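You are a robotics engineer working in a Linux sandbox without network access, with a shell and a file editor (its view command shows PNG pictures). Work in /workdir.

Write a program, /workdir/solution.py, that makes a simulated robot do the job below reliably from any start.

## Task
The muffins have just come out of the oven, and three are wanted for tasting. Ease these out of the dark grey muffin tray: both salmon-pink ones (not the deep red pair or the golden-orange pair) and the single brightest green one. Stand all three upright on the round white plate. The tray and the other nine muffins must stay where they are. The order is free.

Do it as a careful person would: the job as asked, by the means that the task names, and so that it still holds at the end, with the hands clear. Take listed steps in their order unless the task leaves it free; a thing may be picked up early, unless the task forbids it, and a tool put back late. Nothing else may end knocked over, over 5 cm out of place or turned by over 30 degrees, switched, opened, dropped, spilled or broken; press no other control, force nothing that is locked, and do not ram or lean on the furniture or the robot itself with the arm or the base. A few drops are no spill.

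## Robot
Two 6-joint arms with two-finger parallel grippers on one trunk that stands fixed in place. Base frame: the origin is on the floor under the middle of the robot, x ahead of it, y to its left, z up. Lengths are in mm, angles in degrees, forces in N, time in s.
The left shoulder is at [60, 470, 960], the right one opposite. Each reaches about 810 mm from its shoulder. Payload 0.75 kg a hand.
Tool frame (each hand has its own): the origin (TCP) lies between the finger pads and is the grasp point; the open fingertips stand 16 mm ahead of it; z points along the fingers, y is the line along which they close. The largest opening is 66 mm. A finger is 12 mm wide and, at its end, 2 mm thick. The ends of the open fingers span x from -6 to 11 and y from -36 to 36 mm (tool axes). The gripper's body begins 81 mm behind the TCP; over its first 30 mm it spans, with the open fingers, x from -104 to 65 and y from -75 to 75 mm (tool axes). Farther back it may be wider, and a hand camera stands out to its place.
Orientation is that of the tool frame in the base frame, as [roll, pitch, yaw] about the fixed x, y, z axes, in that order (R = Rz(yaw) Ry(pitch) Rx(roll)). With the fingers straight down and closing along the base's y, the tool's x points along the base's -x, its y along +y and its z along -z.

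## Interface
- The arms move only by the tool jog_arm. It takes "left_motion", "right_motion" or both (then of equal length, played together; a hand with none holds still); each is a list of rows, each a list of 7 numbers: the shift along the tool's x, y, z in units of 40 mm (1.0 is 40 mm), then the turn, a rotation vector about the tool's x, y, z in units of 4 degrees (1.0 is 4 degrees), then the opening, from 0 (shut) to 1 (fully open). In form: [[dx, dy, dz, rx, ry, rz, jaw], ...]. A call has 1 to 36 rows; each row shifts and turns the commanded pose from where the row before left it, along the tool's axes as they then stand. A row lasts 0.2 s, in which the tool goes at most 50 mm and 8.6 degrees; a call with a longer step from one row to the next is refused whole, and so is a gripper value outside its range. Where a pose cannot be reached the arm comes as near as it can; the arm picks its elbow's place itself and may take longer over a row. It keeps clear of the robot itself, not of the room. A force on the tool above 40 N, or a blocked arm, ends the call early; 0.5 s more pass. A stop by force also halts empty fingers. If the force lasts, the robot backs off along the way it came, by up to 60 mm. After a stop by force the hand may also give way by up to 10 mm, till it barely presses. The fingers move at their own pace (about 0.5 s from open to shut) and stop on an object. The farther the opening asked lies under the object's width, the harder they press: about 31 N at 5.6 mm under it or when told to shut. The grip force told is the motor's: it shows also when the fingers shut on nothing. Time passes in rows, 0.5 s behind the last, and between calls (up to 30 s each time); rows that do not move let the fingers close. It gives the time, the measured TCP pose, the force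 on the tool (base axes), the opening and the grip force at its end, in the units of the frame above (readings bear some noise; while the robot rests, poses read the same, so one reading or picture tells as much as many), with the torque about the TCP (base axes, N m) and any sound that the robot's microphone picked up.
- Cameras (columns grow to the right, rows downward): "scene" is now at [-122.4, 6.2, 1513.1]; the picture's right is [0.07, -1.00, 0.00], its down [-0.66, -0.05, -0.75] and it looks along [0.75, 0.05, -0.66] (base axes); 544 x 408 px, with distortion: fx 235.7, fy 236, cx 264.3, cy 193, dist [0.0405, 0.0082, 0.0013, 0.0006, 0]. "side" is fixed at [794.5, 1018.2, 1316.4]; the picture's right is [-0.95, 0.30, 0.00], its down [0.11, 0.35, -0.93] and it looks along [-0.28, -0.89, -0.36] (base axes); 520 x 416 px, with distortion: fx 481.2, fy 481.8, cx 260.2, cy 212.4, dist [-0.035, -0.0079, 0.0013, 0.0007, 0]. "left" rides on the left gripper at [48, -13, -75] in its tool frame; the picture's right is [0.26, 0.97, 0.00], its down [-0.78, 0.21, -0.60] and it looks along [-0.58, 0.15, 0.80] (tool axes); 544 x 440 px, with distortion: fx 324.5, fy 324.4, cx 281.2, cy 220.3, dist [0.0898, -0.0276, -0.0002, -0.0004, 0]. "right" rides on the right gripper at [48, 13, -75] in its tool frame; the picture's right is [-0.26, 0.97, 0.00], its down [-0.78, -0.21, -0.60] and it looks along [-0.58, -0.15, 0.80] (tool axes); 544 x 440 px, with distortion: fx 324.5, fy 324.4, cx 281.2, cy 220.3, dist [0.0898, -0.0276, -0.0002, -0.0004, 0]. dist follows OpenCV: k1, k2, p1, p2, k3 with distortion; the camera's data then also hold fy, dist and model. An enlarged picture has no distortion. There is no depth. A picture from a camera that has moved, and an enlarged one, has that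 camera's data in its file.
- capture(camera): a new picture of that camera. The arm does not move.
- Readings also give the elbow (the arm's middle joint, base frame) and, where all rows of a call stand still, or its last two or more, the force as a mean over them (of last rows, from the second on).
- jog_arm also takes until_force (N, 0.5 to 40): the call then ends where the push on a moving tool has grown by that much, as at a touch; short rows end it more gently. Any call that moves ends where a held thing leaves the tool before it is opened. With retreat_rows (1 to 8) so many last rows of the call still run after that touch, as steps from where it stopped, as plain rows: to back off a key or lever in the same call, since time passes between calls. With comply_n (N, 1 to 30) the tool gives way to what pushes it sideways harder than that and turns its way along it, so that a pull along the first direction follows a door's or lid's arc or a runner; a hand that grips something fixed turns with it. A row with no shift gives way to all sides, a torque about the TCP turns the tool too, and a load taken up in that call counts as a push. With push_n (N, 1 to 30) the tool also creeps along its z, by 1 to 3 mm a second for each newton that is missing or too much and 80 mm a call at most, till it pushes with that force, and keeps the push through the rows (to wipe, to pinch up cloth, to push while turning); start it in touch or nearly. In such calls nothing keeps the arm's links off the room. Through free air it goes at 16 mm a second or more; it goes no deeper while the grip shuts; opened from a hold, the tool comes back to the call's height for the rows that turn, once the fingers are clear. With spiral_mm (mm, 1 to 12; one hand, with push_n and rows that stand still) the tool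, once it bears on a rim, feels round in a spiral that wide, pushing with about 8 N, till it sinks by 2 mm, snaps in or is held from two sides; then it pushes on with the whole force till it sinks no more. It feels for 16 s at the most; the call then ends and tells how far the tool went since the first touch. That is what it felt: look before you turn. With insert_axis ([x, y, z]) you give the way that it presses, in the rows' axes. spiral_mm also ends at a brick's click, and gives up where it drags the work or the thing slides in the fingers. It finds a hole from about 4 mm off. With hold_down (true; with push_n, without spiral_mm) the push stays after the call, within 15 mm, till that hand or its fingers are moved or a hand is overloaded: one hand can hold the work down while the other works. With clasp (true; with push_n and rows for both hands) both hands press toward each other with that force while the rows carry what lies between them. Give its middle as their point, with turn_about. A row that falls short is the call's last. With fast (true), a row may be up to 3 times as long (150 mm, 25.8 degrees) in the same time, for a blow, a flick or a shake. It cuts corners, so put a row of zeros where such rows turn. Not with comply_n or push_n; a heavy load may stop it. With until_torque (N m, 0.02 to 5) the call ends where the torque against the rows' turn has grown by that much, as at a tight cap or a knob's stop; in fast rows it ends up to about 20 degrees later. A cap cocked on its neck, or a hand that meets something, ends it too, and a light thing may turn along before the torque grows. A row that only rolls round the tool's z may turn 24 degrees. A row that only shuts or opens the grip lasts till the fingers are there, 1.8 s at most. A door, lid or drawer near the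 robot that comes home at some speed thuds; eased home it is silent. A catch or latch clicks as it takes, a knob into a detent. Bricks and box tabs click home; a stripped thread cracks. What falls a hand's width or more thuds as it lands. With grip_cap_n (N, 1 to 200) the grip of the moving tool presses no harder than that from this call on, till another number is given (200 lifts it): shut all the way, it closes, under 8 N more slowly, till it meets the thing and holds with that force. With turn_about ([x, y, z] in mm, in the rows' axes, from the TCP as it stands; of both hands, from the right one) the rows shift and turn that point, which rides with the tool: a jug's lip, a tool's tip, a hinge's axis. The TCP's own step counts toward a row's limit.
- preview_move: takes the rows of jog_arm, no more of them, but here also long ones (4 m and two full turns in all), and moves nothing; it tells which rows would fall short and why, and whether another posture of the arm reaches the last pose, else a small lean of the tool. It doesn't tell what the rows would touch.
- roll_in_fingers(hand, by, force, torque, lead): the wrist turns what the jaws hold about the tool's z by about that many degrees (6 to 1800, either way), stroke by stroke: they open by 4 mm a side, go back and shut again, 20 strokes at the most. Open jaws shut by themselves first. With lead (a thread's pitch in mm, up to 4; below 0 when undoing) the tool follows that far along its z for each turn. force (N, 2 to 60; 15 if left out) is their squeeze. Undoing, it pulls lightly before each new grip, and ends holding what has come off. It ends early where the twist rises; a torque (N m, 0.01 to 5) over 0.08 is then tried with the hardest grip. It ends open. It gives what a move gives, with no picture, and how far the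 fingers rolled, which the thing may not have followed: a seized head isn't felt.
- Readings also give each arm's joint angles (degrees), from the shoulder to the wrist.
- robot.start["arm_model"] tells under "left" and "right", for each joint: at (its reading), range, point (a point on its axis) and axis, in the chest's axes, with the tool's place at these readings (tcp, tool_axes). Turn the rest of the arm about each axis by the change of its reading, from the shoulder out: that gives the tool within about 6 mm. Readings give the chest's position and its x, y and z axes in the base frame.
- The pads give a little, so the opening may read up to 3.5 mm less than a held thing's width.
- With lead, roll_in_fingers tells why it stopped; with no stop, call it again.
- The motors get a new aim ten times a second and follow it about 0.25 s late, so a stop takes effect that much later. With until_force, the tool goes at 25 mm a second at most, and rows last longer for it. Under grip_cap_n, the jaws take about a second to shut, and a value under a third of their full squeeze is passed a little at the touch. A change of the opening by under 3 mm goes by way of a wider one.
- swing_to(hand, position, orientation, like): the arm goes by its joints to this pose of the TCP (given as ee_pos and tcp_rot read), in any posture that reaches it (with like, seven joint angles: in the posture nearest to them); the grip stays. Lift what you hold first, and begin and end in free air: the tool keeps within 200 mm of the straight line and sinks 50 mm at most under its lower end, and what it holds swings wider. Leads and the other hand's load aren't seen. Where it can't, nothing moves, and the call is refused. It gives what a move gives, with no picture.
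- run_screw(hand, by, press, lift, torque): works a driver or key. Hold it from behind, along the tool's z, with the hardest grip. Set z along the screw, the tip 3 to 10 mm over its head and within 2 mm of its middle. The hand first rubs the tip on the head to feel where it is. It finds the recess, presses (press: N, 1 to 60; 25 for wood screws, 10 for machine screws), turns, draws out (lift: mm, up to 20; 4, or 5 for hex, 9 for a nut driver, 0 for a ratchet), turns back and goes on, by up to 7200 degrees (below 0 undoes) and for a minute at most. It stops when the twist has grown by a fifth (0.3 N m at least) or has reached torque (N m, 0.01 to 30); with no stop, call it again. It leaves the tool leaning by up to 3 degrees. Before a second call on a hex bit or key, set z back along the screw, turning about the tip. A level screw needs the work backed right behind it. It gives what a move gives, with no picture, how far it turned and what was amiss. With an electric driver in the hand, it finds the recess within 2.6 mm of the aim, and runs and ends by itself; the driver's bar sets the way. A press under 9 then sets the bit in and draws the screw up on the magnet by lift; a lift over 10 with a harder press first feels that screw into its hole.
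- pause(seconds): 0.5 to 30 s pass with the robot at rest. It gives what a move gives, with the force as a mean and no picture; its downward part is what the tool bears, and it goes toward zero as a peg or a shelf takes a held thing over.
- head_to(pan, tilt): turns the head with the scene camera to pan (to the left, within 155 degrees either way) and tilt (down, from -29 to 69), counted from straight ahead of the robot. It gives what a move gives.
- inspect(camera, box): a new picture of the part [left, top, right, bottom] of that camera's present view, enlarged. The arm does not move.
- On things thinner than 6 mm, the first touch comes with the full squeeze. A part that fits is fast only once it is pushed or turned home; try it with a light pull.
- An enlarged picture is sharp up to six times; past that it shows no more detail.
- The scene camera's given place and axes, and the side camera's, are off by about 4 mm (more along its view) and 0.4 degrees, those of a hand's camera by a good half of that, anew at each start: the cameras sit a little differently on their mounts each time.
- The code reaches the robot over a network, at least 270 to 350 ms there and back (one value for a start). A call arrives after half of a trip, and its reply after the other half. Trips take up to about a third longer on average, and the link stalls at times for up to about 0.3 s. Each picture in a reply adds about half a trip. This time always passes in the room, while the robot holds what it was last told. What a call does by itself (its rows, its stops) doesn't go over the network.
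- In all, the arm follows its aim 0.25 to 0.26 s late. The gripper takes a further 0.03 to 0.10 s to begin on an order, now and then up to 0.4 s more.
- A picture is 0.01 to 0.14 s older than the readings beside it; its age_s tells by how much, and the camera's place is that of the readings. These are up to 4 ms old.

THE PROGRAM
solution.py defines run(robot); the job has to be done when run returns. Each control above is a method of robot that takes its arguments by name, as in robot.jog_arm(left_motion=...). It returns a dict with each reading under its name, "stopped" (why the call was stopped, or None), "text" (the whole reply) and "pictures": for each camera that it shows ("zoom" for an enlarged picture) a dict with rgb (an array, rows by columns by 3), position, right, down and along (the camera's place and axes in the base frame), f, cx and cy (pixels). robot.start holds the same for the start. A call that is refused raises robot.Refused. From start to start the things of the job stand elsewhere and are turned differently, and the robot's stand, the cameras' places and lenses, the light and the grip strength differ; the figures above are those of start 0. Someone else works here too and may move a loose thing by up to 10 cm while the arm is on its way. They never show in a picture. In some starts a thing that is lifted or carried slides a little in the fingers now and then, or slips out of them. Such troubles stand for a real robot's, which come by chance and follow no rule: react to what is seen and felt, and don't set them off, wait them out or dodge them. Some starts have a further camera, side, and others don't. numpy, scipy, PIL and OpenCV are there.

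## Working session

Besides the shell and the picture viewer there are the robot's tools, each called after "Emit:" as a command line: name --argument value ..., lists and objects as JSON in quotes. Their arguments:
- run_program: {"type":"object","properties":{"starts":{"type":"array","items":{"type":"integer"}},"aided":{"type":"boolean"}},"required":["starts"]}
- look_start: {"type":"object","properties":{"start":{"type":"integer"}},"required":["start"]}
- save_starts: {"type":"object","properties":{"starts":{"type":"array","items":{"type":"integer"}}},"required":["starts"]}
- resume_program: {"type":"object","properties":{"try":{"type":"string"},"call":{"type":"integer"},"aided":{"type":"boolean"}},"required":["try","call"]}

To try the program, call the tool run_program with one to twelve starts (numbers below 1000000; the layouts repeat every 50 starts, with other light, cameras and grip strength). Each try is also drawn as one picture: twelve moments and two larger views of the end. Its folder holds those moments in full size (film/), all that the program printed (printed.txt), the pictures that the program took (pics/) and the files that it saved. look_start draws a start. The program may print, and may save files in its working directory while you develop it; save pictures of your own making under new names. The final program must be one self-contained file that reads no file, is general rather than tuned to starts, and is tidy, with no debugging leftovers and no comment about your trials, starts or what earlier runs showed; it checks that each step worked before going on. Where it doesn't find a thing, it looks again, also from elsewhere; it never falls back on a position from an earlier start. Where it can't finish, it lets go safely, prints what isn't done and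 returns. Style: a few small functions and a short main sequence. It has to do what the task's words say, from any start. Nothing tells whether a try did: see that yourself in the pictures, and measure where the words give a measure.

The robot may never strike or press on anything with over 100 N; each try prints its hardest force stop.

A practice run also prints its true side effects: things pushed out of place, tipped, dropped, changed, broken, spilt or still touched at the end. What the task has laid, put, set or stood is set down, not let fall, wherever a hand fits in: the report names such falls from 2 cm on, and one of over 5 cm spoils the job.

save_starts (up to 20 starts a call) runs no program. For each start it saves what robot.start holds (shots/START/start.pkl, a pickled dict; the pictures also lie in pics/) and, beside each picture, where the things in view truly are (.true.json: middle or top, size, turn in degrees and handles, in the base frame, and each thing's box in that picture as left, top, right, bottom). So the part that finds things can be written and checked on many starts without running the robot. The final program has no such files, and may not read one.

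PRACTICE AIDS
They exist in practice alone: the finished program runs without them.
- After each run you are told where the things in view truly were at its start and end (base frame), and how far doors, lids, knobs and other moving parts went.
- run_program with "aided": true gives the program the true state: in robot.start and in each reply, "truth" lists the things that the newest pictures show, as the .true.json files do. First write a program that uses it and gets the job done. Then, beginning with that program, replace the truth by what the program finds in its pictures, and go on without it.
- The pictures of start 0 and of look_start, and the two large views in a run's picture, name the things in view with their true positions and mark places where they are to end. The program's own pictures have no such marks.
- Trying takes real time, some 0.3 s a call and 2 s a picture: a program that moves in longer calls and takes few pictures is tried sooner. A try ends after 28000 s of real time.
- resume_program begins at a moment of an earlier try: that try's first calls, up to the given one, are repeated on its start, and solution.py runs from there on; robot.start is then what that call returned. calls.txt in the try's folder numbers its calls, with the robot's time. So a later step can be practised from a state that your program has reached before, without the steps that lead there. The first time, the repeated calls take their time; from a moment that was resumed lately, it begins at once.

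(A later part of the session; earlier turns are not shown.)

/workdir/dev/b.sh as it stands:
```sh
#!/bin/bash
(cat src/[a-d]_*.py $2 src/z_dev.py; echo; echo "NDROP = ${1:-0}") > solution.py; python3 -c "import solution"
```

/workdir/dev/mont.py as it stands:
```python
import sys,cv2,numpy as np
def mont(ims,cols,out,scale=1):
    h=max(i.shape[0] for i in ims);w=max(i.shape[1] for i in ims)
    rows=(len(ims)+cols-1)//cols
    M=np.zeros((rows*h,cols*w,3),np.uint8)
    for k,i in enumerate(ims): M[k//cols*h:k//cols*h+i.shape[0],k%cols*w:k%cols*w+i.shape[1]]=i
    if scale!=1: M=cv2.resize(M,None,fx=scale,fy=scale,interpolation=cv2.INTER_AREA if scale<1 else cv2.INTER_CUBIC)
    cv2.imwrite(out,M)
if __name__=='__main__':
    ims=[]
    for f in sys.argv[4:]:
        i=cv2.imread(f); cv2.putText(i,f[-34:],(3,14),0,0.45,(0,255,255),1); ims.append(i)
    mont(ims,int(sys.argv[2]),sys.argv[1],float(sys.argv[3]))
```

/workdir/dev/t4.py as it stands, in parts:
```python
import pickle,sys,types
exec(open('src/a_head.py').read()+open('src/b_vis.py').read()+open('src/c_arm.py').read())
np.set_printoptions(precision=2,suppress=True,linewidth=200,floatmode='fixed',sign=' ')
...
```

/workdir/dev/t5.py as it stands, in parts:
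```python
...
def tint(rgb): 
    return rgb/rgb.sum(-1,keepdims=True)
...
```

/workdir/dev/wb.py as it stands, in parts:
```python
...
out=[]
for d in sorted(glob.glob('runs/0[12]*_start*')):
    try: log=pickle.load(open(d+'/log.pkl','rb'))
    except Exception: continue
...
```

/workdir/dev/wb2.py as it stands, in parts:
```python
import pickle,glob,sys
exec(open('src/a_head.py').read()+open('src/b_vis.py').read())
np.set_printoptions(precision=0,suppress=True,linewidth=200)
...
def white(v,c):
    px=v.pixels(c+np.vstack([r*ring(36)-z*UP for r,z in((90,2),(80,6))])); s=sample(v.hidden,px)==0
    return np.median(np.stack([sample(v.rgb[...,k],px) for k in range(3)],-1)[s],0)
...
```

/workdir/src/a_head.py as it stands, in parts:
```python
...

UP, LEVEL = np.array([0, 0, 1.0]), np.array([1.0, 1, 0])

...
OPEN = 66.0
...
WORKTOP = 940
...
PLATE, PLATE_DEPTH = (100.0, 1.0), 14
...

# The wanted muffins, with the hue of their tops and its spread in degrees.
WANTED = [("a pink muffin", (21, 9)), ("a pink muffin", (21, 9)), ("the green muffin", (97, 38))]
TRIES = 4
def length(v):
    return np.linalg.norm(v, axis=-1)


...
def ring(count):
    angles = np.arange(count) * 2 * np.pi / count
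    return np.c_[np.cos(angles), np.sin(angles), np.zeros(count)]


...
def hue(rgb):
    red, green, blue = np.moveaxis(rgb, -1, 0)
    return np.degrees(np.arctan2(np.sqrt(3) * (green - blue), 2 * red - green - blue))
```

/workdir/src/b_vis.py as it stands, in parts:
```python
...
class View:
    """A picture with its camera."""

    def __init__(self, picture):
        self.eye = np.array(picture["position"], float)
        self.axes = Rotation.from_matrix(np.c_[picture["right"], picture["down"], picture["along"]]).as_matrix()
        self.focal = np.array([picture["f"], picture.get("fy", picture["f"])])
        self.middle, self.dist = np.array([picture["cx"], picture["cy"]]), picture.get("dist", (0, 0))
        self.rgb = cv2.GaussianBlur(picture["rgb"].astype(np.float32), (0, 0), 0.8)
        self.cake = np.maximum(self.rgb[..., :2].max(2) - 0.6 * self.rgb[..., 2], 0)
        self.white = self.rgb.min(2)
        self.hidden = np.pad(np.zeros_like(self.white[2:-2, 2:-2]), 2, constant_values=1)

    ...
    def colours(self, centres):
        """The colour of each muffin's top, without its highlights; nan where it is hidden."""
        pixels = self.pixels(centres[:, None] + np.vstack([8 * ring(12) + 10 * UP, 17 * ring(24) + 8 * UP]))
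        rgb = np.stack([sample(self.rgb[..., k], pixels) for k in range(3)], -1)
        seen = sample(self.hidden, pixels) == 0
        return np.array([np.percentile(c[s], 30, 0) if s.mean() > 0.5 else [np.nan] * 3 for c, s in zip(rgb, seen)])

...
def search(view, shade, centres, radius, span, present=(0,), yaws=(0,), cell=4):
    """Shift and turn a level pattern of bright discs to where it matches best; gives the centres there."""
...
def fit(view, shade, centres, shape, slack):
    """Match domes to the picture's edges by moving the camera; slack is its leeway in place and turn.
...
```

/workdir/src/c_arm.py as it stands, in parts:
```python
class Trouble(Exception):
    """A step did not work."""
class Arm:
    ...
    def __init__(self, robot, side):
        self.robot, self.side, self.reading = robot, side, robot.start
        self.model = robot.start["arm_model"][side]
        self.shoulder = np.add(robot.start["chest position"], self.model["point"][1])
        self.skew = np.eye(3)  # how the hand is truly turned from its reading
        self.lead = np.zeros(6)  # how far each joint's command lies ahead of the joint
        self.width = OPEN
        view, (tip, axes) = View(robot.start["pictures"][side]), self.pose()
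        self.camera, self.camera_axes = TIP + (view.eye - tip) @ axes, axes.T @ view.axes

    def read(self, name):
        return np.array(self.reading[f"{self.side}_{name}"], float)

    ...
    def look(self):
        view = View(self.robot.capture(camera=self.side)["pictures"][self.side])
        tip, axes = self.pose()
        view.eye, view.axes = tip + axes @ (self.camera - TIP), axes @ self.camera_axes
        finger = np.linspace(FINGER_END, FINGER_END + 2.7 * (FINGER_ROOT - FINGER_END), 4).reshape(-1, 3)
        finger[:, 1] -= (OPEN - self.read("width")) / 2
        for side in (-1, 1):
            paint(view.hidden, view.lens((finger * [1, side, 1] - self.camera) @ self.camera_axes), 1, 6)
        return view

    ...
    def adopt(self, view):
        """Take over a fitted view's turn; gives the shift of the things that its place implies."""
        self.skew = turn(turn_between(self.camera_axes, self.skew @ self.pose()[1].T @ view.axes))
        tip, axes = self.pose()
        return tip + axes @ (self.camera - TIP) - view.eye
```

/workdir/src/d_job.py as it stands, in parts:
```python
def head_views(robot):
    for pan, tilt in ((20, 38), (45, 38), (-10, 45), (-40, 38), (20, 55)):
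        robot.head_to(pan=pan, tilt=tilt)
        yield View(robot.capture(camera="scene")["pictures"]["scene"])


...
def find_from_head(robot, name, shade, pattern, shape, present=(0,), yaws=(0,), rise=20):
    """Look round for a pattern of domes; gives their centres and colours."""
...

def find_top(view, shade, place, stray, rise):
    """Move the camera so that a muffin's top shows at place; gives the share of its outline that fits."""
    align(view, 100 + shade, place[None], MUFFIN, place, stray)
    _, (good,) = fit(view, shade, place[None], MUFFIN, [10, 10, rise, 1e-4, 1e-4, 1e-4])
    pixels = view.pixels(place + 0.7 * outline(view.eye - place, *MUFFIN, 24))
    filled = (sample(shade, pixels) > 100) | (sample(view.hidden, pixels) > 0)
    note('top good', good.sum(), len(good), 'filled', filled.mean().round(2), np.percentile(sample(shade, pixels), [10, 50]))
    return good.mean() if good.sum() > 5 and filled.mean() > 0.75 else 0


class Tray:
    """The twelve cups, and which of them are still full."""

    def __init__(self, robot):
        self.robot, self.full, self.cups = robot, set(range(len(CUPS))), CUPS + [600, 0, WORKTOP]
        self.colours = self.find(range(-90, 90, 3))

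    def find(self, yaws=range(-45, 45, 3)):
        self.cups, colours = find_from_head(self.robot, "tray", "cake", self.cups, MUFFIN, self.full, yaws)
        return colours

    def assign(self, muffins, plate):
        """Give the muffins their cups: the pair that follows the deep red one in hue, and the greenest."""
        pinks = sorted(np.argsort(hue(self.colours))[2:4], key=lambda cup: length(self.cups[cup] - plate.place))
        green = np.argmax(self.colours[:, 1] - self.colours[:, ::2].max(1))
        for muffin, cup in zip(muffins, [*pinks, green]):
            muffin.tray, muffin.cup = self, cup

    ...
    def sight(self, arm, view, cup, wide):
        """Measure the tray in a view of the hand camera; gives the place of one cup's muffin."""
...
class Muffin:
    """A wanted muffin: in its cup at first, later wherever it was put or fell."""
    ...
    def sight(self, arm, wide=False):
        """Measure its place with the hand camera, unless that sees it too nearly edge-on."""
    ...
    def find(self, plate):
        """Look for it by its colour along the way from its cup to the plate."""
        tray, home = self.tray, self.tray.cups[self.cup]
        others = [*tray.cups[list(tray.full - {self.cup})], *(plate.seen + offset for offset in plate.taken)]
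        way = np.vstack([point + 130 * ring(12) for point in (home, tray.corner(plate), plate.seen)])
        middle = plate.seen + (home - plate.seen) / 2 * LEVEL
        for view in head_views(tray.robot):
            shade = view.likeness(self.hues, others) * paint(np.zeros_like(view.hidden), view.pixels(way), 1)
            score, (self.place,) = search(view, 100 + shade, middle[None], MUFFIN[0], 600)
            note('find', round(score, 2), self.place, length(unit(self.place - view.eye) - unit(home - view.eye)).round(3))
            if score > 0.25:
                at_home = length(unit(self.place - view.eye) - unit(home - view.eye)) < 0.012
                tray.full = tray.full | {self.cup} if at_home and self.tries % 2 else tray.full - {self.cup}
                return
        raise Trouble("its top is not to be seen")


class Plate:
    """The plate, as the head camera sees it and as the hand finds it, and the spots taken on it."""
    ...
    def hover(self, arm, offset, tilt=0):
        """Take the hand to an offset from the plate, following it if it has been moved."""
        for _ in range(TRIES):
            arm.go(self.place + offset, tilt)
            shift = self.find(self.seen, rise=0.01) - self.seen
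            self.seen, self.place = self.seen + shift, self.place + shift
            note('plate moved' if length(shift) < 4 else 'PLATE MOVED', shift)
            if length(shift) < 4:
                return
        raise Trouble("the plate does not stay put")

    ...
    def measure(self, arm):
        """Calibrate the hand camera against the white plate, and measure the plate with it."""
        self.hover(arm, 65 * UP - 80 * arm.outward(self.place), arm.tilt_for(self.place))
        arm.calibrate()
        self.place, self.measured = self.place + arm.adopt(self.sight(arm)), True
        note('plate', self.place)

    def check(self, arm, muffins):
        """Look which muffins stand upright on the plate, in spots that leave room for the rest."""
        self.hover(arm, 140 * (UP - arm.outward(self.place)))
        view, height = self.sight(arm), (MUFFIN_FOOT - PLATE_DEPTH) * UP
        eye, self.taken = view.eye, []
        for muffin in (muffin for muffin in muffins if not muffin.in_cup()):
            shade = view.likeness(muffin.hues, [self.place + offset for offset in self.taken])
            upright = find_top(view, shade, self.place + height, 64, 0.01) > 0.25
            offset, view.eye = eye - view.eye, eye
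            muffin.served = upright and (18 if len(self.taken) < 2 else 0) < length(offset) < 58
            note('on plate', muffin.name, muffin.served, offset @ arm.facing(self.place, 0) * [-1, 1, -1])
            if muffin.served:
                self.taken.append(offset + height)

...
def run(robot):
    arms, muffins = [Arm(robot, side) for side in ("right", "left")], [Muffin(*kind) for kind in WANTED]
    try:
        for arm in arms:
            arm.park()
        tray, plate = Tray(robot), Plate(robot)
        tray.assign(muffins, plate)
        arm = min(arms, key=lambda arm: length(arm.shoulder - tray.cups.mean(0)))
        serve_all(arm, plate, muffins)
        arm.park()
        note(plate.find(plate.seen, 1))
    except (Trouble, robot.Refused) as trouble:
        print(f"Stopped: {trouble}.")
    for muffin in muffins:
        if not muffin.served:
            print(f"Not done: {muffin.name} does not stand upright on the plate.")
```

```bash
cd /workdir && python3 - <<'EOF'
def sub(path, *pairs):
    s=open(path).read()
    for a,b in pairs:
        assert s.count(a)==1,(path,a,s.count(a))
        s=s.replace(a,b)
    open(path,'w').write(s)
sub('src/a_head.py',
 ('''# The wanted muffins, with the hue of their tops and its spread in degrees.
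WANTED = [("a pink muffin", (21, 9)), ("a pink muffin", (21, 9)), ("the green muffin", (97, 38))]''',
  '''# The wanted muffins, with the hue of their tops in white light and its spread, in degrees.
WANTED = [("a pink muffin", (20, 9)), ("a pink muffin", (20, 9)), ("the green muffin", (95, 36))]'''))
sub('src/b_vis.py',
 ('''    """A picture with its camera."""

    def __init__(self, picture):''','''    """A picture with its camera. tint is the colour that white takes in it."""

    def __init__(self, picture, tint=WHITE):'''),
 ('''cv2.GaussianBlur(picture["rgb"].astype(np.float32), (0, 0), 0.8)''',
  '''cv2.GaussianBlur((picture["rgb"] * (tint.mean() / tint)).astype(np.float32), (0, 0), 0.8)'''),
 ("The colour of each muffin's top,","The colour of each dome's top,"))
sub('src/a_head.py',("UP, LEVEL = np.array([0, 0, 1.0]), np.array([1.0, 1, 0])","UP, LEVEL, WHITE = np.array([0, 0, 1.0]), np.array([1.0, 1, 0]), np.ones(3)"))
sub('src/c_arm.py',
 ("        self.width = OPEN\n","        self.width, self.tint = OPEN, WHITE\n"),
 ('''["pictures"][self.side])\n''','''["pictures"][self.side], self.tint)\n'''))
s=open('src/d_job.py').read()
a=s.index('def head_views'); b=s.index('def find_top')
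s=s[:a]+'''class Head:
    """The head with the scene camera."""

    def __init__(self, robot):
        self.robot, self.tint = robot, WHITE

    def views(self):
        for pan, tilt in ((20, 38), (45, 38), (-10, 45), (-40, 38), (20, 55)):
            self.robot.head_to(pan=pan, tilt=tilt)
            yield View(self.robot.capture(camera="scene")["pictures"]["scene"], self.tint)

    def close_up(self, view, centre):
        pixels = view.pixels(centre + 220 * ring(16))
        box = np.clip([pixels.min(0), pixels.max(0)], 0, view.white.shape[::-1]).ravel().astype(int)
        return View(self.robot.inspect(camera="scene", box=box.tolist())["pictures"]["zoom"], self.tint)

    def find(self, name, shade, pattern, shape, present=(0,), yaws=(0,), rise=20):
        """Look round for a pattern of domes; gives their centres and colours."""
        for view in self.views():
            score, centres = search(view, getattr(view, shade), pattern, shape[0], 1100, present, yaws)
            note('head score', round(score, 2))
            if score > 0.15:
                view = self.close_up(view, centres.mean(0))
                eye, axes, slack = view.eye, view.axes, [20, 20, rise, 1e-4, 1e-4, 0.1]
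                _, good = fit(view, getattr(view, shade), centres[list(present)], shape, slack)
                note('head good', round(np.concatenate(good).mean(), 2))
                if np.concatenate(good).mean() > 0.45:
                    return (centres - view.eye) @ view.axes @ axes.T + eye, view.colours(centres)
        raise Trouble(f"the {name} is not to be seen")


'''+s[b:]
open('src/d_job.py','w').write(s)
sub('src/d_job.py',
 ('''    def __init__(self, robot):
        self.robot, self.full, self.cups = robot, set''','''    def __init__(self, head):
        self.head, self.full, self.cups = head, set'''),
 ('find_from_head(self.robot, "tray"','self.head.find("tray"'),
 ('head_views(tray.robot)','tray.head.views()'),
 ('''    def __init__(self, robot):
        self.robot, self.taken, self.measured = robot, [], False
        self.seen = self.place = self.find(np.array([600, 0, WORKTOP + 20.0]), rise=20)

    def find(self, guess, rise):
        return find_from_head(self.robot, "plate", "white", guess[None], PLATE, rise=rise)[0][0]
''','''    def __init__(self, head):
        (self.seen,), (head.tint,) = head.find("plate", "white", np.array([[600, 0, WORKTOP + 20.0]]), PLATE)
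        self.head, self.place, self.taken, self.measured = head, self.seen, [], False
'''),
 ("shift = self.find(self.seen, rise=0.01) - self.seen",'''shift = self.head.find("plate", "white", self.seen[None], PLATE, rise=0.01)[0][0] - self.seen'''),
 ('''        self.place, self.measured = self.place + arm.adopt(self.sight(arm)), True
        note('plate', self.place)''','''        view = self.sight(arm)
        arm.tint = np.nan_to_num(view.colours(self.place[None])[0], nan=1)
        self.place, self.measured = self.place + arm.adopt(view), True
        note('plate', self.place, 'tints', arm.tint, self.head.tint)'''),
 ("< length(offset) < 58","< length(offset) < 60"),
 ('''        tray, plate = Tray(robot), Plate(robot)
''','''        plate = Plate(Head(robot))
        tray = Tray(plate.head)
'''),
 ("        note(plate.find(plate.seen, 1))\n",'''        note(plate.head.find("plate", "white", plate.seen[None], PLATE))\n'''),
)
EOF
bash dev/b.sh 0; ls shots | tr '\n' ' '
cat > dev/wb3.py <<'EOF'
# replay head pictures with extra casts: plate, tray, assignment
import pickle,glob,sys
from multiprocessing import Pool
exec(''.join(open(f).read() for f in sorted(glob.glob('src/[a-d]_*.py'))))
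np.set_printoptions(precision=0,suppress=True,linewidth=200)
N=[]
def note(*a): N.append(a)
class R:
    def __init__(s,log,c): s.log=log; s.c=c; s.i=-1
    def head_to(s,**k): pass
    def get(s):
        s.i+=1; p=dict(s.log[s.i]['pic']); p['rgb']=np.clip(p['rgb']*s.c,0,255).astype(np.uint8); return {'pictures':{'scene':p,'zoom':p}}
    def capture(s,**k): return s.get()
    def inspect(s,**k): return s.get()
def job(d):
    log=pickle.load(open(d+'/log.pkl','rb'))[:4]; t=d[5:]
    if [l['cam'] for l in log]!=['scene']*4 or log[3].get('fit',{}).get('shape')!=PLATE: return t+' skip'
    for c in ([1,1,1],[.8,1,1.2],[1.2,1,.8]):
        N.clear()
        try:
            p=Plate(Head(R([log[i] for i in(2,3,0,1)],np.array(c)))); tr=Tray(p.head); M=[Muffin(*k) for k in WANTED]; tr.assign(M,p)
            g=np.sort(tr.colours[:,1]-tr.colours[:,::2].max(1))
            if c[0]==1: t+=f" {100*p.head.tint/p.head.tint.mean()} {p.head.tint.max():.0f} {np.sort(hue(tr.colours))[1:5]} {g[-2:]}".replace('.','')
            t+=f" | {''.join(str(m.cup) for m in M)} {N[0][1]:.1f} {N[2][1]:.1f}"
        except Exception as e: t+=f' | FAIL {e!r} {N}'
    return t
D={d.split('start')[1]:d for d in sorted(glob.glob('runs/0[12]*_start*')) if int(d[5:8])>=18}
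with Pool(6) as P: print('\n'.join(P.map(job,list(D.values()))))
EOF
time python3 dev/wb3.py
```

```text
0 1 10 11 12 13 14 15 16 17 18 19 2 20 21 22 23 24 25 26 27 28 29 3 30 31 32 33 34 35 36 37 38 39 4 5 6 7 8 9 018_start18 [ 98 102 100] 169 [ 5 17 18 43] [15 39] | 015 0.6 0.6 | 015 0.4 0.6 | 015 0.6 0.6
019_start19 [ 99 102  99] 188 [ 4 16 18 40] [15 47] | 015 0.6 0.6 | 015 0.4 0.6 | 015 0.6 0.6
018_start20 [100 102  98] 236 [ 7 19 23 48] [17 56] | 015 0.6 0.6 | 015 0.5 0.6 | 015 0.6 0.6
018_start21 [100 102  98] 204 [ 5 18 19 42] [12 49] | 015 0.6 0.6 | 015 0.4 0.6 | 015 0.6 0.6
018_start22 [100 101  99] 193 [ 5 17 18 43] [15 48] | 015 0.6 0.6 | 015 0.4 0.6 | 015 0.6 0.6
018_start24 [102 101  97] 186 [ 5 16 17 41] [12 45] | 015 0.6 0.6 | 015 0.4 0.6 | 015 0.6 0.6
018_start25 [100 102  98] 185 [ 5 17 17 43] [13 47] | 015 0.6 0.6 | 015 0.3 0.6 | 015 0.6 0.6
018_start26 [ 97 102 101] 195 [ 5 17 18 41] [13 48] | 015 0.6 0.6 | 015 0.3 0.6 | 015 0.6 0.6
019_start13 [ 99 102  99] 145 [ 4 17 17 42] [14 37] | 015 0.6 0.6 | 015 0.5 0.6 | 015 0.6 0.6
020_start23 [100 101 100] 203 [ 5 18 19 44] [14 53] | 015 0.6 0.6 | 015 0.4 0.6 | 015 0.6 0.6
019_start27 [100 102  98] 197 [ 5 16 17 42] [15 44] | 015 0.6 0.6 | 015 0.3 0.6 | 015 0.6 0.6
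019_start28 [ 98 101 101] 188 [ 5 17 18 43] [14 46] | 015 0.6 0.6 | 015 0.3 0.6 | 015 0.6 0.6
019_start29 [101 101  98] 167 [ 5 16 18 43] [11 42] | 015 0.6 0.6 | 015 0.5 0.6 | 015 0.6 0.6
021_start35 [101 101  98] 198 [ 5 17 19 43] [17 48] | 015 0.6 0.6 | 015 0.4 0.6 | 015 0.6 0.6
021_start38 [101 101  98] 182 [ 4 17 18 41] [14 45] | 015 0.6 0.6 | 015 0.5 0.6 | 015 0.6 0.6
020_start0 [ 97 102 102] 186 [ 5 17 18 42] [16 50] | 015 0.6 0.6 | 015 0.4 0.6 | 015 0.6 0.6
020_start31 [ 97 102 100] 178 [ 4 16 17 40] [12 43] | 015 0.6 0.6 | 015 0.4 0.6 | 015 0.6 0.6
020_start61 [100 101  98] 220 [ 7 20 20 45] [16 50] | 015 0.6 0.6 | 015 0.5 0.6 | 015 0.6 0.6
020_start63 [101 100 100] 193 [ 4 17 18 42] [17 50] | 015 0.6 0.6 | 015 0.5 0.6 | 015 0.6 0.6
025_start73 [100 102  99] 186 [ 5 18 18 41] [18 48] | 015 0.6 0.6 | 015 0.4 0.6 | 015 0.6 0.6
021_start11 [ 97 102 101] 190 [ 6 17 18 43] [13 51] | 015 0.6 0.6 | 015 0.3 0.6 | 015 0.6 0.6
025_start123 [ 99 101  99] 177 [ 5 17 17 42] [13 49] | 015 0.6 0.6 | 015 0.4 0.6 | 015 0.6 0.6
022_start15 [ 98 101 100] 205 [ 5 17 18 43] [12 50] | 015 0.6 0.6 | 015 0.4 0.6 | 015 0.6 0.6
022_start3 [103 100  97] 184 [ 5 17 18 44] [12 44] | 015 0.6 0.6 | 015 0.5 0.6 | 015 0.6 0.6
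022_start30 [ 97 101 101] 180 [ 4 17 18 40] [12 44] | 015 0.6 0.6 | 015 0.4 0.6 | 015 0.6 0.6
022_start32 [ 99 101 100] 179 [ 5 17 18 40] [11 43] | 015 0.6 0.6 | 015 0.4 0.6 | 015 0.6 0.6
022_start33 [100 101  99] 167 [ 5 17 18 42] [12 41] | 015 0.6 0.6 | 015 0.4 0.6 | 015 0.6 0.6
022_start34 [ 99 101 100] 183 [ 6 17 18 42] [13 44] | 015 0.6 0.6 | 015 0.3 0.6 | 015 0.6 0.6
022_start36 [ 96 102 102] 198 [ 5 17 17 43] [18 49] | 015 0.6 0.6 | 015 0.3 0.6 | 015 0.6 0.6
022_start37 [107 100  93] 199 [ 6 18 18 43] [11 48] | 015 0.6 0.6 | 015 0.5 0.6 | 015 0.6 0.6
022_start39 [ 93 103 104] 178 [ 5 17 17 41] [14 42] | 015 0.6 0.6 | 015 0.3 0.6 | 015 0.6 0.6
025_start173 [ 93 102 105] 184 [ 5 16 18 43] [15 48] | 015 0.6 0.6 | 015 0.3 0.6 | 015 0.6 0.6
025_start223 [101 101  98] 185 [ 4 17 17 43] [15 49] | 015 0.6 0.6 | 015 0.4 0.6 | 015 0.6 0.6
026_start250 [100 102  99] 206 [ 5 17 18 44] [17 53] | 015 0.6 0.6 | 015 0.4 0.6 | 015 0.6 0.6
026_start261 [102 102  96] 199 [ 5 17 18 43] [13 49] | 015 0.6 0.6 | 015 0.5 0.6 | 015 0.6 0.6
026_start273 [100 103  97] 125 [ 4 16 17 44] [ 9 33] | 015 0.6 0.6 | 015 0.4 0.6 | 015 0.6 0.6
026_start277 [ 97 102 101] 198 [ 5 17 17 42] [14 46] | 015 0.6 0.6 | 015 0.3 0.6 | 015 0.6 0.6
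026_start285 [ 99 102  99] 182 [ 5 18 18 39] [15 41] | 015 0.6 0.6 | 015 0.4 0.6 | 015 0.6 0.6
026_start288 [ 99 102  99] 172 [ 4 16 17 41] [11 42] | 015 0.6 0.6 | 015 0.5 0.6 | 015 0.6 0.6
real	0m27.032s
user	0m46.895s
sys	0m5.586s
```

Emit:
save_starts --starts '[300,301,302,303,304,305,306,307,308,309,310,311,312,313,314,315,316,317,318,319]'

```text
shots/300: start.pkl, pics/000_scene.true.json, pics/000_right.true.json, pics/000_left.true.json, pics/000_side.true.json
shots/301: start.pkl, pics/000_scene.true.json, pics/000_right.true.json, pics/000_left.true.json, pics/000_side.true.json
shots/302: start.pkl, pics/000_scene.true.json, pics/000_right.true.json, pics/000_left.true.json, pics/000_side.true.json
shots/303: start.pkl, pics/000_scene.true.json, pics/000_right.true.json, pics/000_left.true.json, pics/000_side.true.json
shots/304: start.pkl, pics/000_scene.true.json, pics/000_right.true.json, pics/000_left.true.json, pics/000_side.true.json
shots/305: start.pkl, pics/000_scene.true.json, pics/000_right.true.json, pics/000_left.true.json, pics/000_side.true.json
shots/306: start.pkl, pics/000_scene.true.json, pics/000_right.true.json, pics/000_left.true.json, pics/000_side.true.json
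shots/307: start.pkl, pics/000_scene.true.json, pics/000_right.true.json, pics/000_left.true.json, pics/000_side.true.json
shots/308: start.pkl, pics/000_scene.true.json, pics/000_right.true.json, pics/000_left.true.json, pics/000_side.true.json
shots/309: start.pkl, pics/000_scene.true.json, pics/000_right.true.json, pics/000_left.true.json, pics/000_side.true.json
shots/310: start.pkl, pics/000_scene.true.json, pics/000_right.true.json, pics/000_left.true.json, pics/000_side.true.json
shots/311: start.pkl, pics/000_scene.true.json, pics/000_right.true.json, pics/000_left.true.json, pics/000_side.true.json
shots/312: start.pkl, pics/000_scene.true.json, pics/000_right.true.json, pics/000_left.true.json, pics/000_side.true.json
shots/313: start.pkl, pics/000_scene.true.json, pics/000_right.true.json, pics/000_left.true.json, pics/000_side.true.json
shots/314: start.pkl, pics/000_scene.true.json, pics/000_right.true.json, pics/000_left.true.json, pics/000_side.true.json
shots/315: start.pkl, pics/000_scene.true.json, pics/000_right.true.json, pics/000_left.true.json, pics/000_side.true.json
shots/316: start.pkl, pics/000_scene.true.json, pics/000_right.true.json, pics/000_left.true.json, pics/000_side.true.json
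shots/317: start.pkl, pics/000_scene.true.json, pics/000_right.true.json, pics/000_left.true.json, pics/000_side.true.json
shots/318: start.pkl, pics/000_scene.true.json, pics/000_right.true.json, pics/000_left.true.json, pics/000_side.true.json
shots/319: start.pkl, pics/000_scene.true.json, pics/000_right.true.json, pics/000_left.true.json, pics/000_side.true.json
```

Emit:
save_starts --starts '[320,321,322,323,324,325,326,327,328,329,330,331,332,333,334,335,336,337,338,339]'

```text
shots/320: start.pkl, pics/000_scene.true.json, pics/000_right.true.json, pics/000_left.true.json, pics/000_side.true.json
shots/321: start.pkl, pics/000_scene.true.json, pics/000_right.true.json, pics/000_left.true.json, pics/000_side.true.json
shots/322: start.pkl, pics/000_scene.true.json, pics/000_right.true.json, pics/000_left.true.json, pics/000_side.true.json
shots/323: start.pkl, pics/000_scene.true.json, pics/000_right.true.json, pics/000_left.true.json, pics/000_side.true.json
shots/324: start.pkl, pics/000_scene.true.json, pics/000_right.true.json, pics/000_left.true.json, pics/000_side.true.json
shots/325: start.pkl, pics/000_scene.true.json, pics/000_right.true.json, pics/000_left.true.json, pics/000_side.true.json
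shots/326: start.pkl, pics/000_scene.true.json, pics/000_right.true.json, pics/000_left.true.json, pics/000_side.true.json
shots/327: start.pkl, pics/000_scene.true.json, pics/000_right.true.json, pics/000_left.true.json, pics/000_side.true.json
shots/328: start.pkl, pics/000_scene.true.json, pics/000_right.true.json, pics/000_left.true.json, pics/000_side.true.json
shots/329: start.pkl, pics/000_scene.true.json, pics/000_right.true.json, pics/000_left.true.json, pics/000_side.true.json
shots/330: start.pkl, pics/000_scene.true.json, pics/000_right.true.json, pics/000_left.true.json, pics/000_side.true.json
shots/331: start.pkl, pics/000_scene.true.json, pics/000_right.true.json, pics/000_left.true.json, pics/000_side.true.json
shots/332: start.pkl, pics/000_scene.true.json, pics/000_right.true.json, pics/000_left.true.json, pics/000_side.true.json
shots/333: start.pkl, pics/000_scene.true.json, pics/000_right.true.json, pics/000_left.true.json, pics/000_side.true.json
shots/334: start.pkl, pics/000_scene.true.json, pics/000_right.true.json, pics/000_left.true.json, pics/000_side.true.json
shots/335: start.pkl, pics/000_scene.true.json, pics/000_right.true.json, pics/000_left.true.json, pics/000_side.true.json
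shots/336: start.pkl, pics/000_scene.true.json, pics/000_right.true.json, pics/000_left.true.json, pics/000_side.true.json
shots/337: start.pkl, pics/000_scene.true.json, pics/000_right.true.json, pics/000_left.true.json, pics/000_side.true.json
shots/338: start.pkl, pics/000_scene.true.json, pics/000_right.true.json, pics/000_left.true.json, pics/000_side.true.json
shots/339: start.pkl, pics/000_scene.true.json, pics/000_right.true.json, pics/000_left.true.json, pics/000_side.true.json
```

Emit:
save_starts --starts '[350,351,352,353,354,355,356,357,358,359,360,361,362,363,364,365,366,367,368,369]'

```text
shots/350: start.pkl, pics/000_scene.true.json, pics/000_right.true.json, pics/000_left.true.json, pics/000_side.true.json
shots/351: start.pkl, pics/000_scene.true.json, pics/000_right.true.json, pics/000_left.true.json, pics/000_side.true.json
shots/352: start.pkl, pics/000_scene.true.json, pics/000_right.true.json, pics/000_left.true.json, pics/000_side.true.json
shots/353: start.pkl, pics/000_scene.true.json, pics/000_right.true.json, pics/000_left.true.json, pics/000_side.true.json
shots/354: start.pkl, pics/000_scene.true.json, pics/000_right.true.json, pics/000_left.true.json, pics/000_side.true.json
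shots/355: start.pkl, pics/000_scene.true.json, pics/000_right.true.json, pics/000_left.true.json, pics/000_side.true.json
shots/356: start.pkl, pics/000_scene.true.json, pics/000_right.true.json, pics/000_left.true.json, pics/000_side.true.json
shots/357: start.pkl, pics/000_scene.true.json, pics/000_right.true.json, pics/000_left.true.json, pics/000_side.true.json
shots/358: start.pkl, pics/000_scene.true.json, pics/000_right.true.json, pics/000_left.true.json, pics/000_side.true.json
shots/359: start.pkl, pics/000_scene.true.json, pics/000_right.true.json, pics/000_left.true.json, pics/000_side.true.json
shots/360: start.pkl, pics/000_scene.true.json, pics/000_right.true.json, pics/000_left.true.json, pics/000_side.true.json
shots/361: start.pkl, pics/000_scene.true.json, pics/000_right.true.json, pics/000_left.true.json, pics/000_side.true.json
shots/362: start.pkl, pics/000_scene.true.json, pics/000_right.true.json, pics/000_left.true.json, pics/000_side.true.json
shots/363: start.pkl, pics/000_scene.true.json, pics/000_right.true.json, pics/000_left.true.json, pics/000_side.true.json
shots/364: start.pkl, pics/000_scene.true.json, pics/000_right.true.json, pics/000_left.true.json, pics/000_side.true.json
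shots/365: start.pkl, pics/000_scene.true.json, pics/000_right.true.json, pics/000_left.true.json, pics/000_side.true.json
shots/366: start.pkl, pics/000_scene.true.json, pics/000_right.true.json, pics/000_left.true.json, pics/000_side.true.json
shots/367: start.pkl, pics/000_scene.true.json, pics/000_right.true.json, pics/000_left.true.json, pics/000_side.true.json
shots/368: start.pkl, pics/000_scene.true.json, pics/000_right.true.json, pics/000_left.true.json, pics/000_side.true.json
shots/369: start.pkl, pics/000_scene.true.json, pics/000_right.true.json, pics/000_left.true.json, pics/000_side.true.json
```

Emit:
save_starts --starts '[370,371,372,373,374,375,376,377,378,379,380,381,382,383,384,385,386,387,388,389]'

```text
shots/370: start.pkl, pics/000_scene.true.json, pics/000_right.true.json, pics/000_left.true.json, pics/000_side.true.json
shots/371: start.pkl, pics/000_scene.true.json, pics/000_right.true.json, pics/000_left.true.json, pics/000_side.true.json
shots/372: start.pkl, pics/000_scene.true.json, pics/000_right.true.json, pics/000_left.true.json, pics/000_side.true.json
shots/373: start.pkl, pics/000_scene.true.json, pics/000_right.true.json, pics/000_left.true.json, pics/000_side.true.json
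shots/374: start.pkl, pics/000_scene.true.json, pics/000_right.true.json, pics/000_left.true.json, pics/000_side.true.json
shots/375: start.pkl, pics/000_scene.true.json, pics/000_right.true.json, pics/000_left.true.json, pics/000_side.true.json
shots/376: start.pkl, pics/000_scene.true.json, pics/000_right.true.json, pics/000_left.true.json, pics/000_side.true.json
shots/377: start.pkl, pics/000_scene.true.json, pics/000_right.true.json, pics/000_left.true.json, pics/000_side.true.json
shots/378: start.pkl, pics/000_scene.true.json, pics/000_right.true.json, pics/000_left.true.json, pics/000_side.true.json
shots/379: start.pkl, pics/000_scene.true.json, pics/000_right.true.json, pics/000_left.true.json, pics/000_side.true.json
shots/380: start.pkl, pics/000_scene.true.json, pics/000_right.true.json, pics/000_left.true.json, pics/000_side.true.json
shots/381: start.pkl, pics/000_scene.true.json, pics/000_right.true.json, pics/000_left.true.json, pics/000_side.true.json
shots/382: start.pkl, pics/000_scene.true.json, pics/000_right.true.json, pics/000_left.true.json, pics/000_side.true.json
shots/383: start.pkl, pics/000_scene.true.json, pics/000_right.true.json, pics/000_left.true.json, pics/000_side.true.json
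shots/384: start.pkl, pics/000_scene.true.json, pics/000_right.true.json, pics/000_left.true.json, pics/000_side.true.json
shots/385: start.pkl, pics/000_scene.true.json, pics/000_right.true.json, pics/000_left.true.json, pics/000_side.true.json
shots/386: start.pkl, pics/000_scene.true.json, pics/000_right.true.json, pics/000_left.true.json, pics/000_side.true.json
shots/387: start.pkl, pics/000_scene.true.json, pics/000_right.true.json, pics/000_left.true.json, pics/000_side.true.json
shots/388: start.pkl, pics/000_scene.true.json, pics/000_right.true.json, pics/000_left.true.json, pics/000_side.true.json
shots/389: start.pkl, pics/000_scene.true.json, pics/000_right.true.json, pics/000_left.true.json, pics/000_side.true.json
```

```bash
cd /workdir && sed -i 's/green = np.argmax(self.colours/green = np.nanargmax(self.colours/' src/d_job.py && bash dev/b.sh 0 && cat > dev/ext.py <<'EOF'
import pickle,glob,cv2,numpy as np,sys
sys.path.insert(0,'dev')
from mont import mont
S={int(d[6:]):pickle.load(open(d+'/start.pkl','rb'))['pictures'] for d in glob.glob('shots/*')}
def feat(im):
    im=im.astype(np.float32); g=im.mean(2); m=im.reshape(-1,3).mean(0)
    b=lambda s:cv2.GaussianBlur(g,(0,0),s)
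    gr=lambda x:np.percentile(np.hypot(*np.gradient(x)),99.5)
    return np.log([m[0]/m[2],m[1]**2/m[0]/m[2],g.mean(),gr(b(.6))/gr(b(2.5)),np.median(abs(g-b(1)))])
ims=[]
for cam in('left','scene'):
    F={s:feat(p[cam]['rgb']) for s,p in S.items()}
    K=sorted(F); A=np.array([F[s]-np.median([F[t] for t in K if t%50==s%50],0) for s in K])
    for j,n in enumerate(['warm','green','bright','sharp','noise']):
        o=A[:,j].argsort(); print(cam,n,[(K[i],round(float(np.exp(A[i,j])),2)) for i in [*o[:3],*o[-3:]]])
        if n in('bright',): ims+=[(K[o[0]],cam,n+'-'),(K[o[-1]],cam,n+'+')]
        if n=='sharp': ims+=[(K[o[0]],cam,n+'-')]
        if n=='noise': ims+=[(K[o[-1]],cam,n+'+')]
out=[]
for s,c,n in ims:
    im=cv2.resize(S[s][c]['rgb'][...,::-1].copy(),(544,440)); cv2.putText(im,f'{s} {n}',(3,25),0,0.9,(0,255,255),2); out.append(im)
mont(out,4,'dev/m1.png',0.65)
EOF
python3 dev/ext.py
```

```text
left warm [(370, 0.85), (37, 0.89), (325, 0.91), (332, 1.13), (9, 1.32), (381, 1.38)]
left green [(331, 0.95), (308, 0.95), (380, 0.96), (303, 1.04), (379, 1.04), (9, 1.06)]
left bright [(10, 0.76), (20, 0.76), (313, 0.78), (11, 1.33), (9, 1.43), (381, 1.45)]
left sharp [(372, 0.78), (355, 0.79), (338, 0.81), (362, 1.19), (306, 1.23), (20, 1.37)]
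left noise [(381, 0.68), (9, 0.7), (372, 0.87), (386, 1.23), (359, 1.23), (378, 1.25)]
scene warm [(369, 0.86), (17, 0.87), (313, 0.91), (358, 1.1), (317, 1.11), (24, 1.16)]
scene green [(37, 0.96), (381, 0.96), (7, 0.97), (303, 1.05), (17, 1.06), (39, 1.06)]
scene bright [(321, 0.77), (355, 0.82), (358, 0.83), (38, 1.23), (20, 1.27), (11, 1.35)]
scene sharp [(374, 0.81), (354, 0.85), (331, 0.87), (358, 1.19), (366, 1.2), (350, 1.22)]
scene noise [(354, 0.81), (2, 0.84), (317, 0.87), (15, 1.23), (20, 1.28), (350, 1.35)]
```

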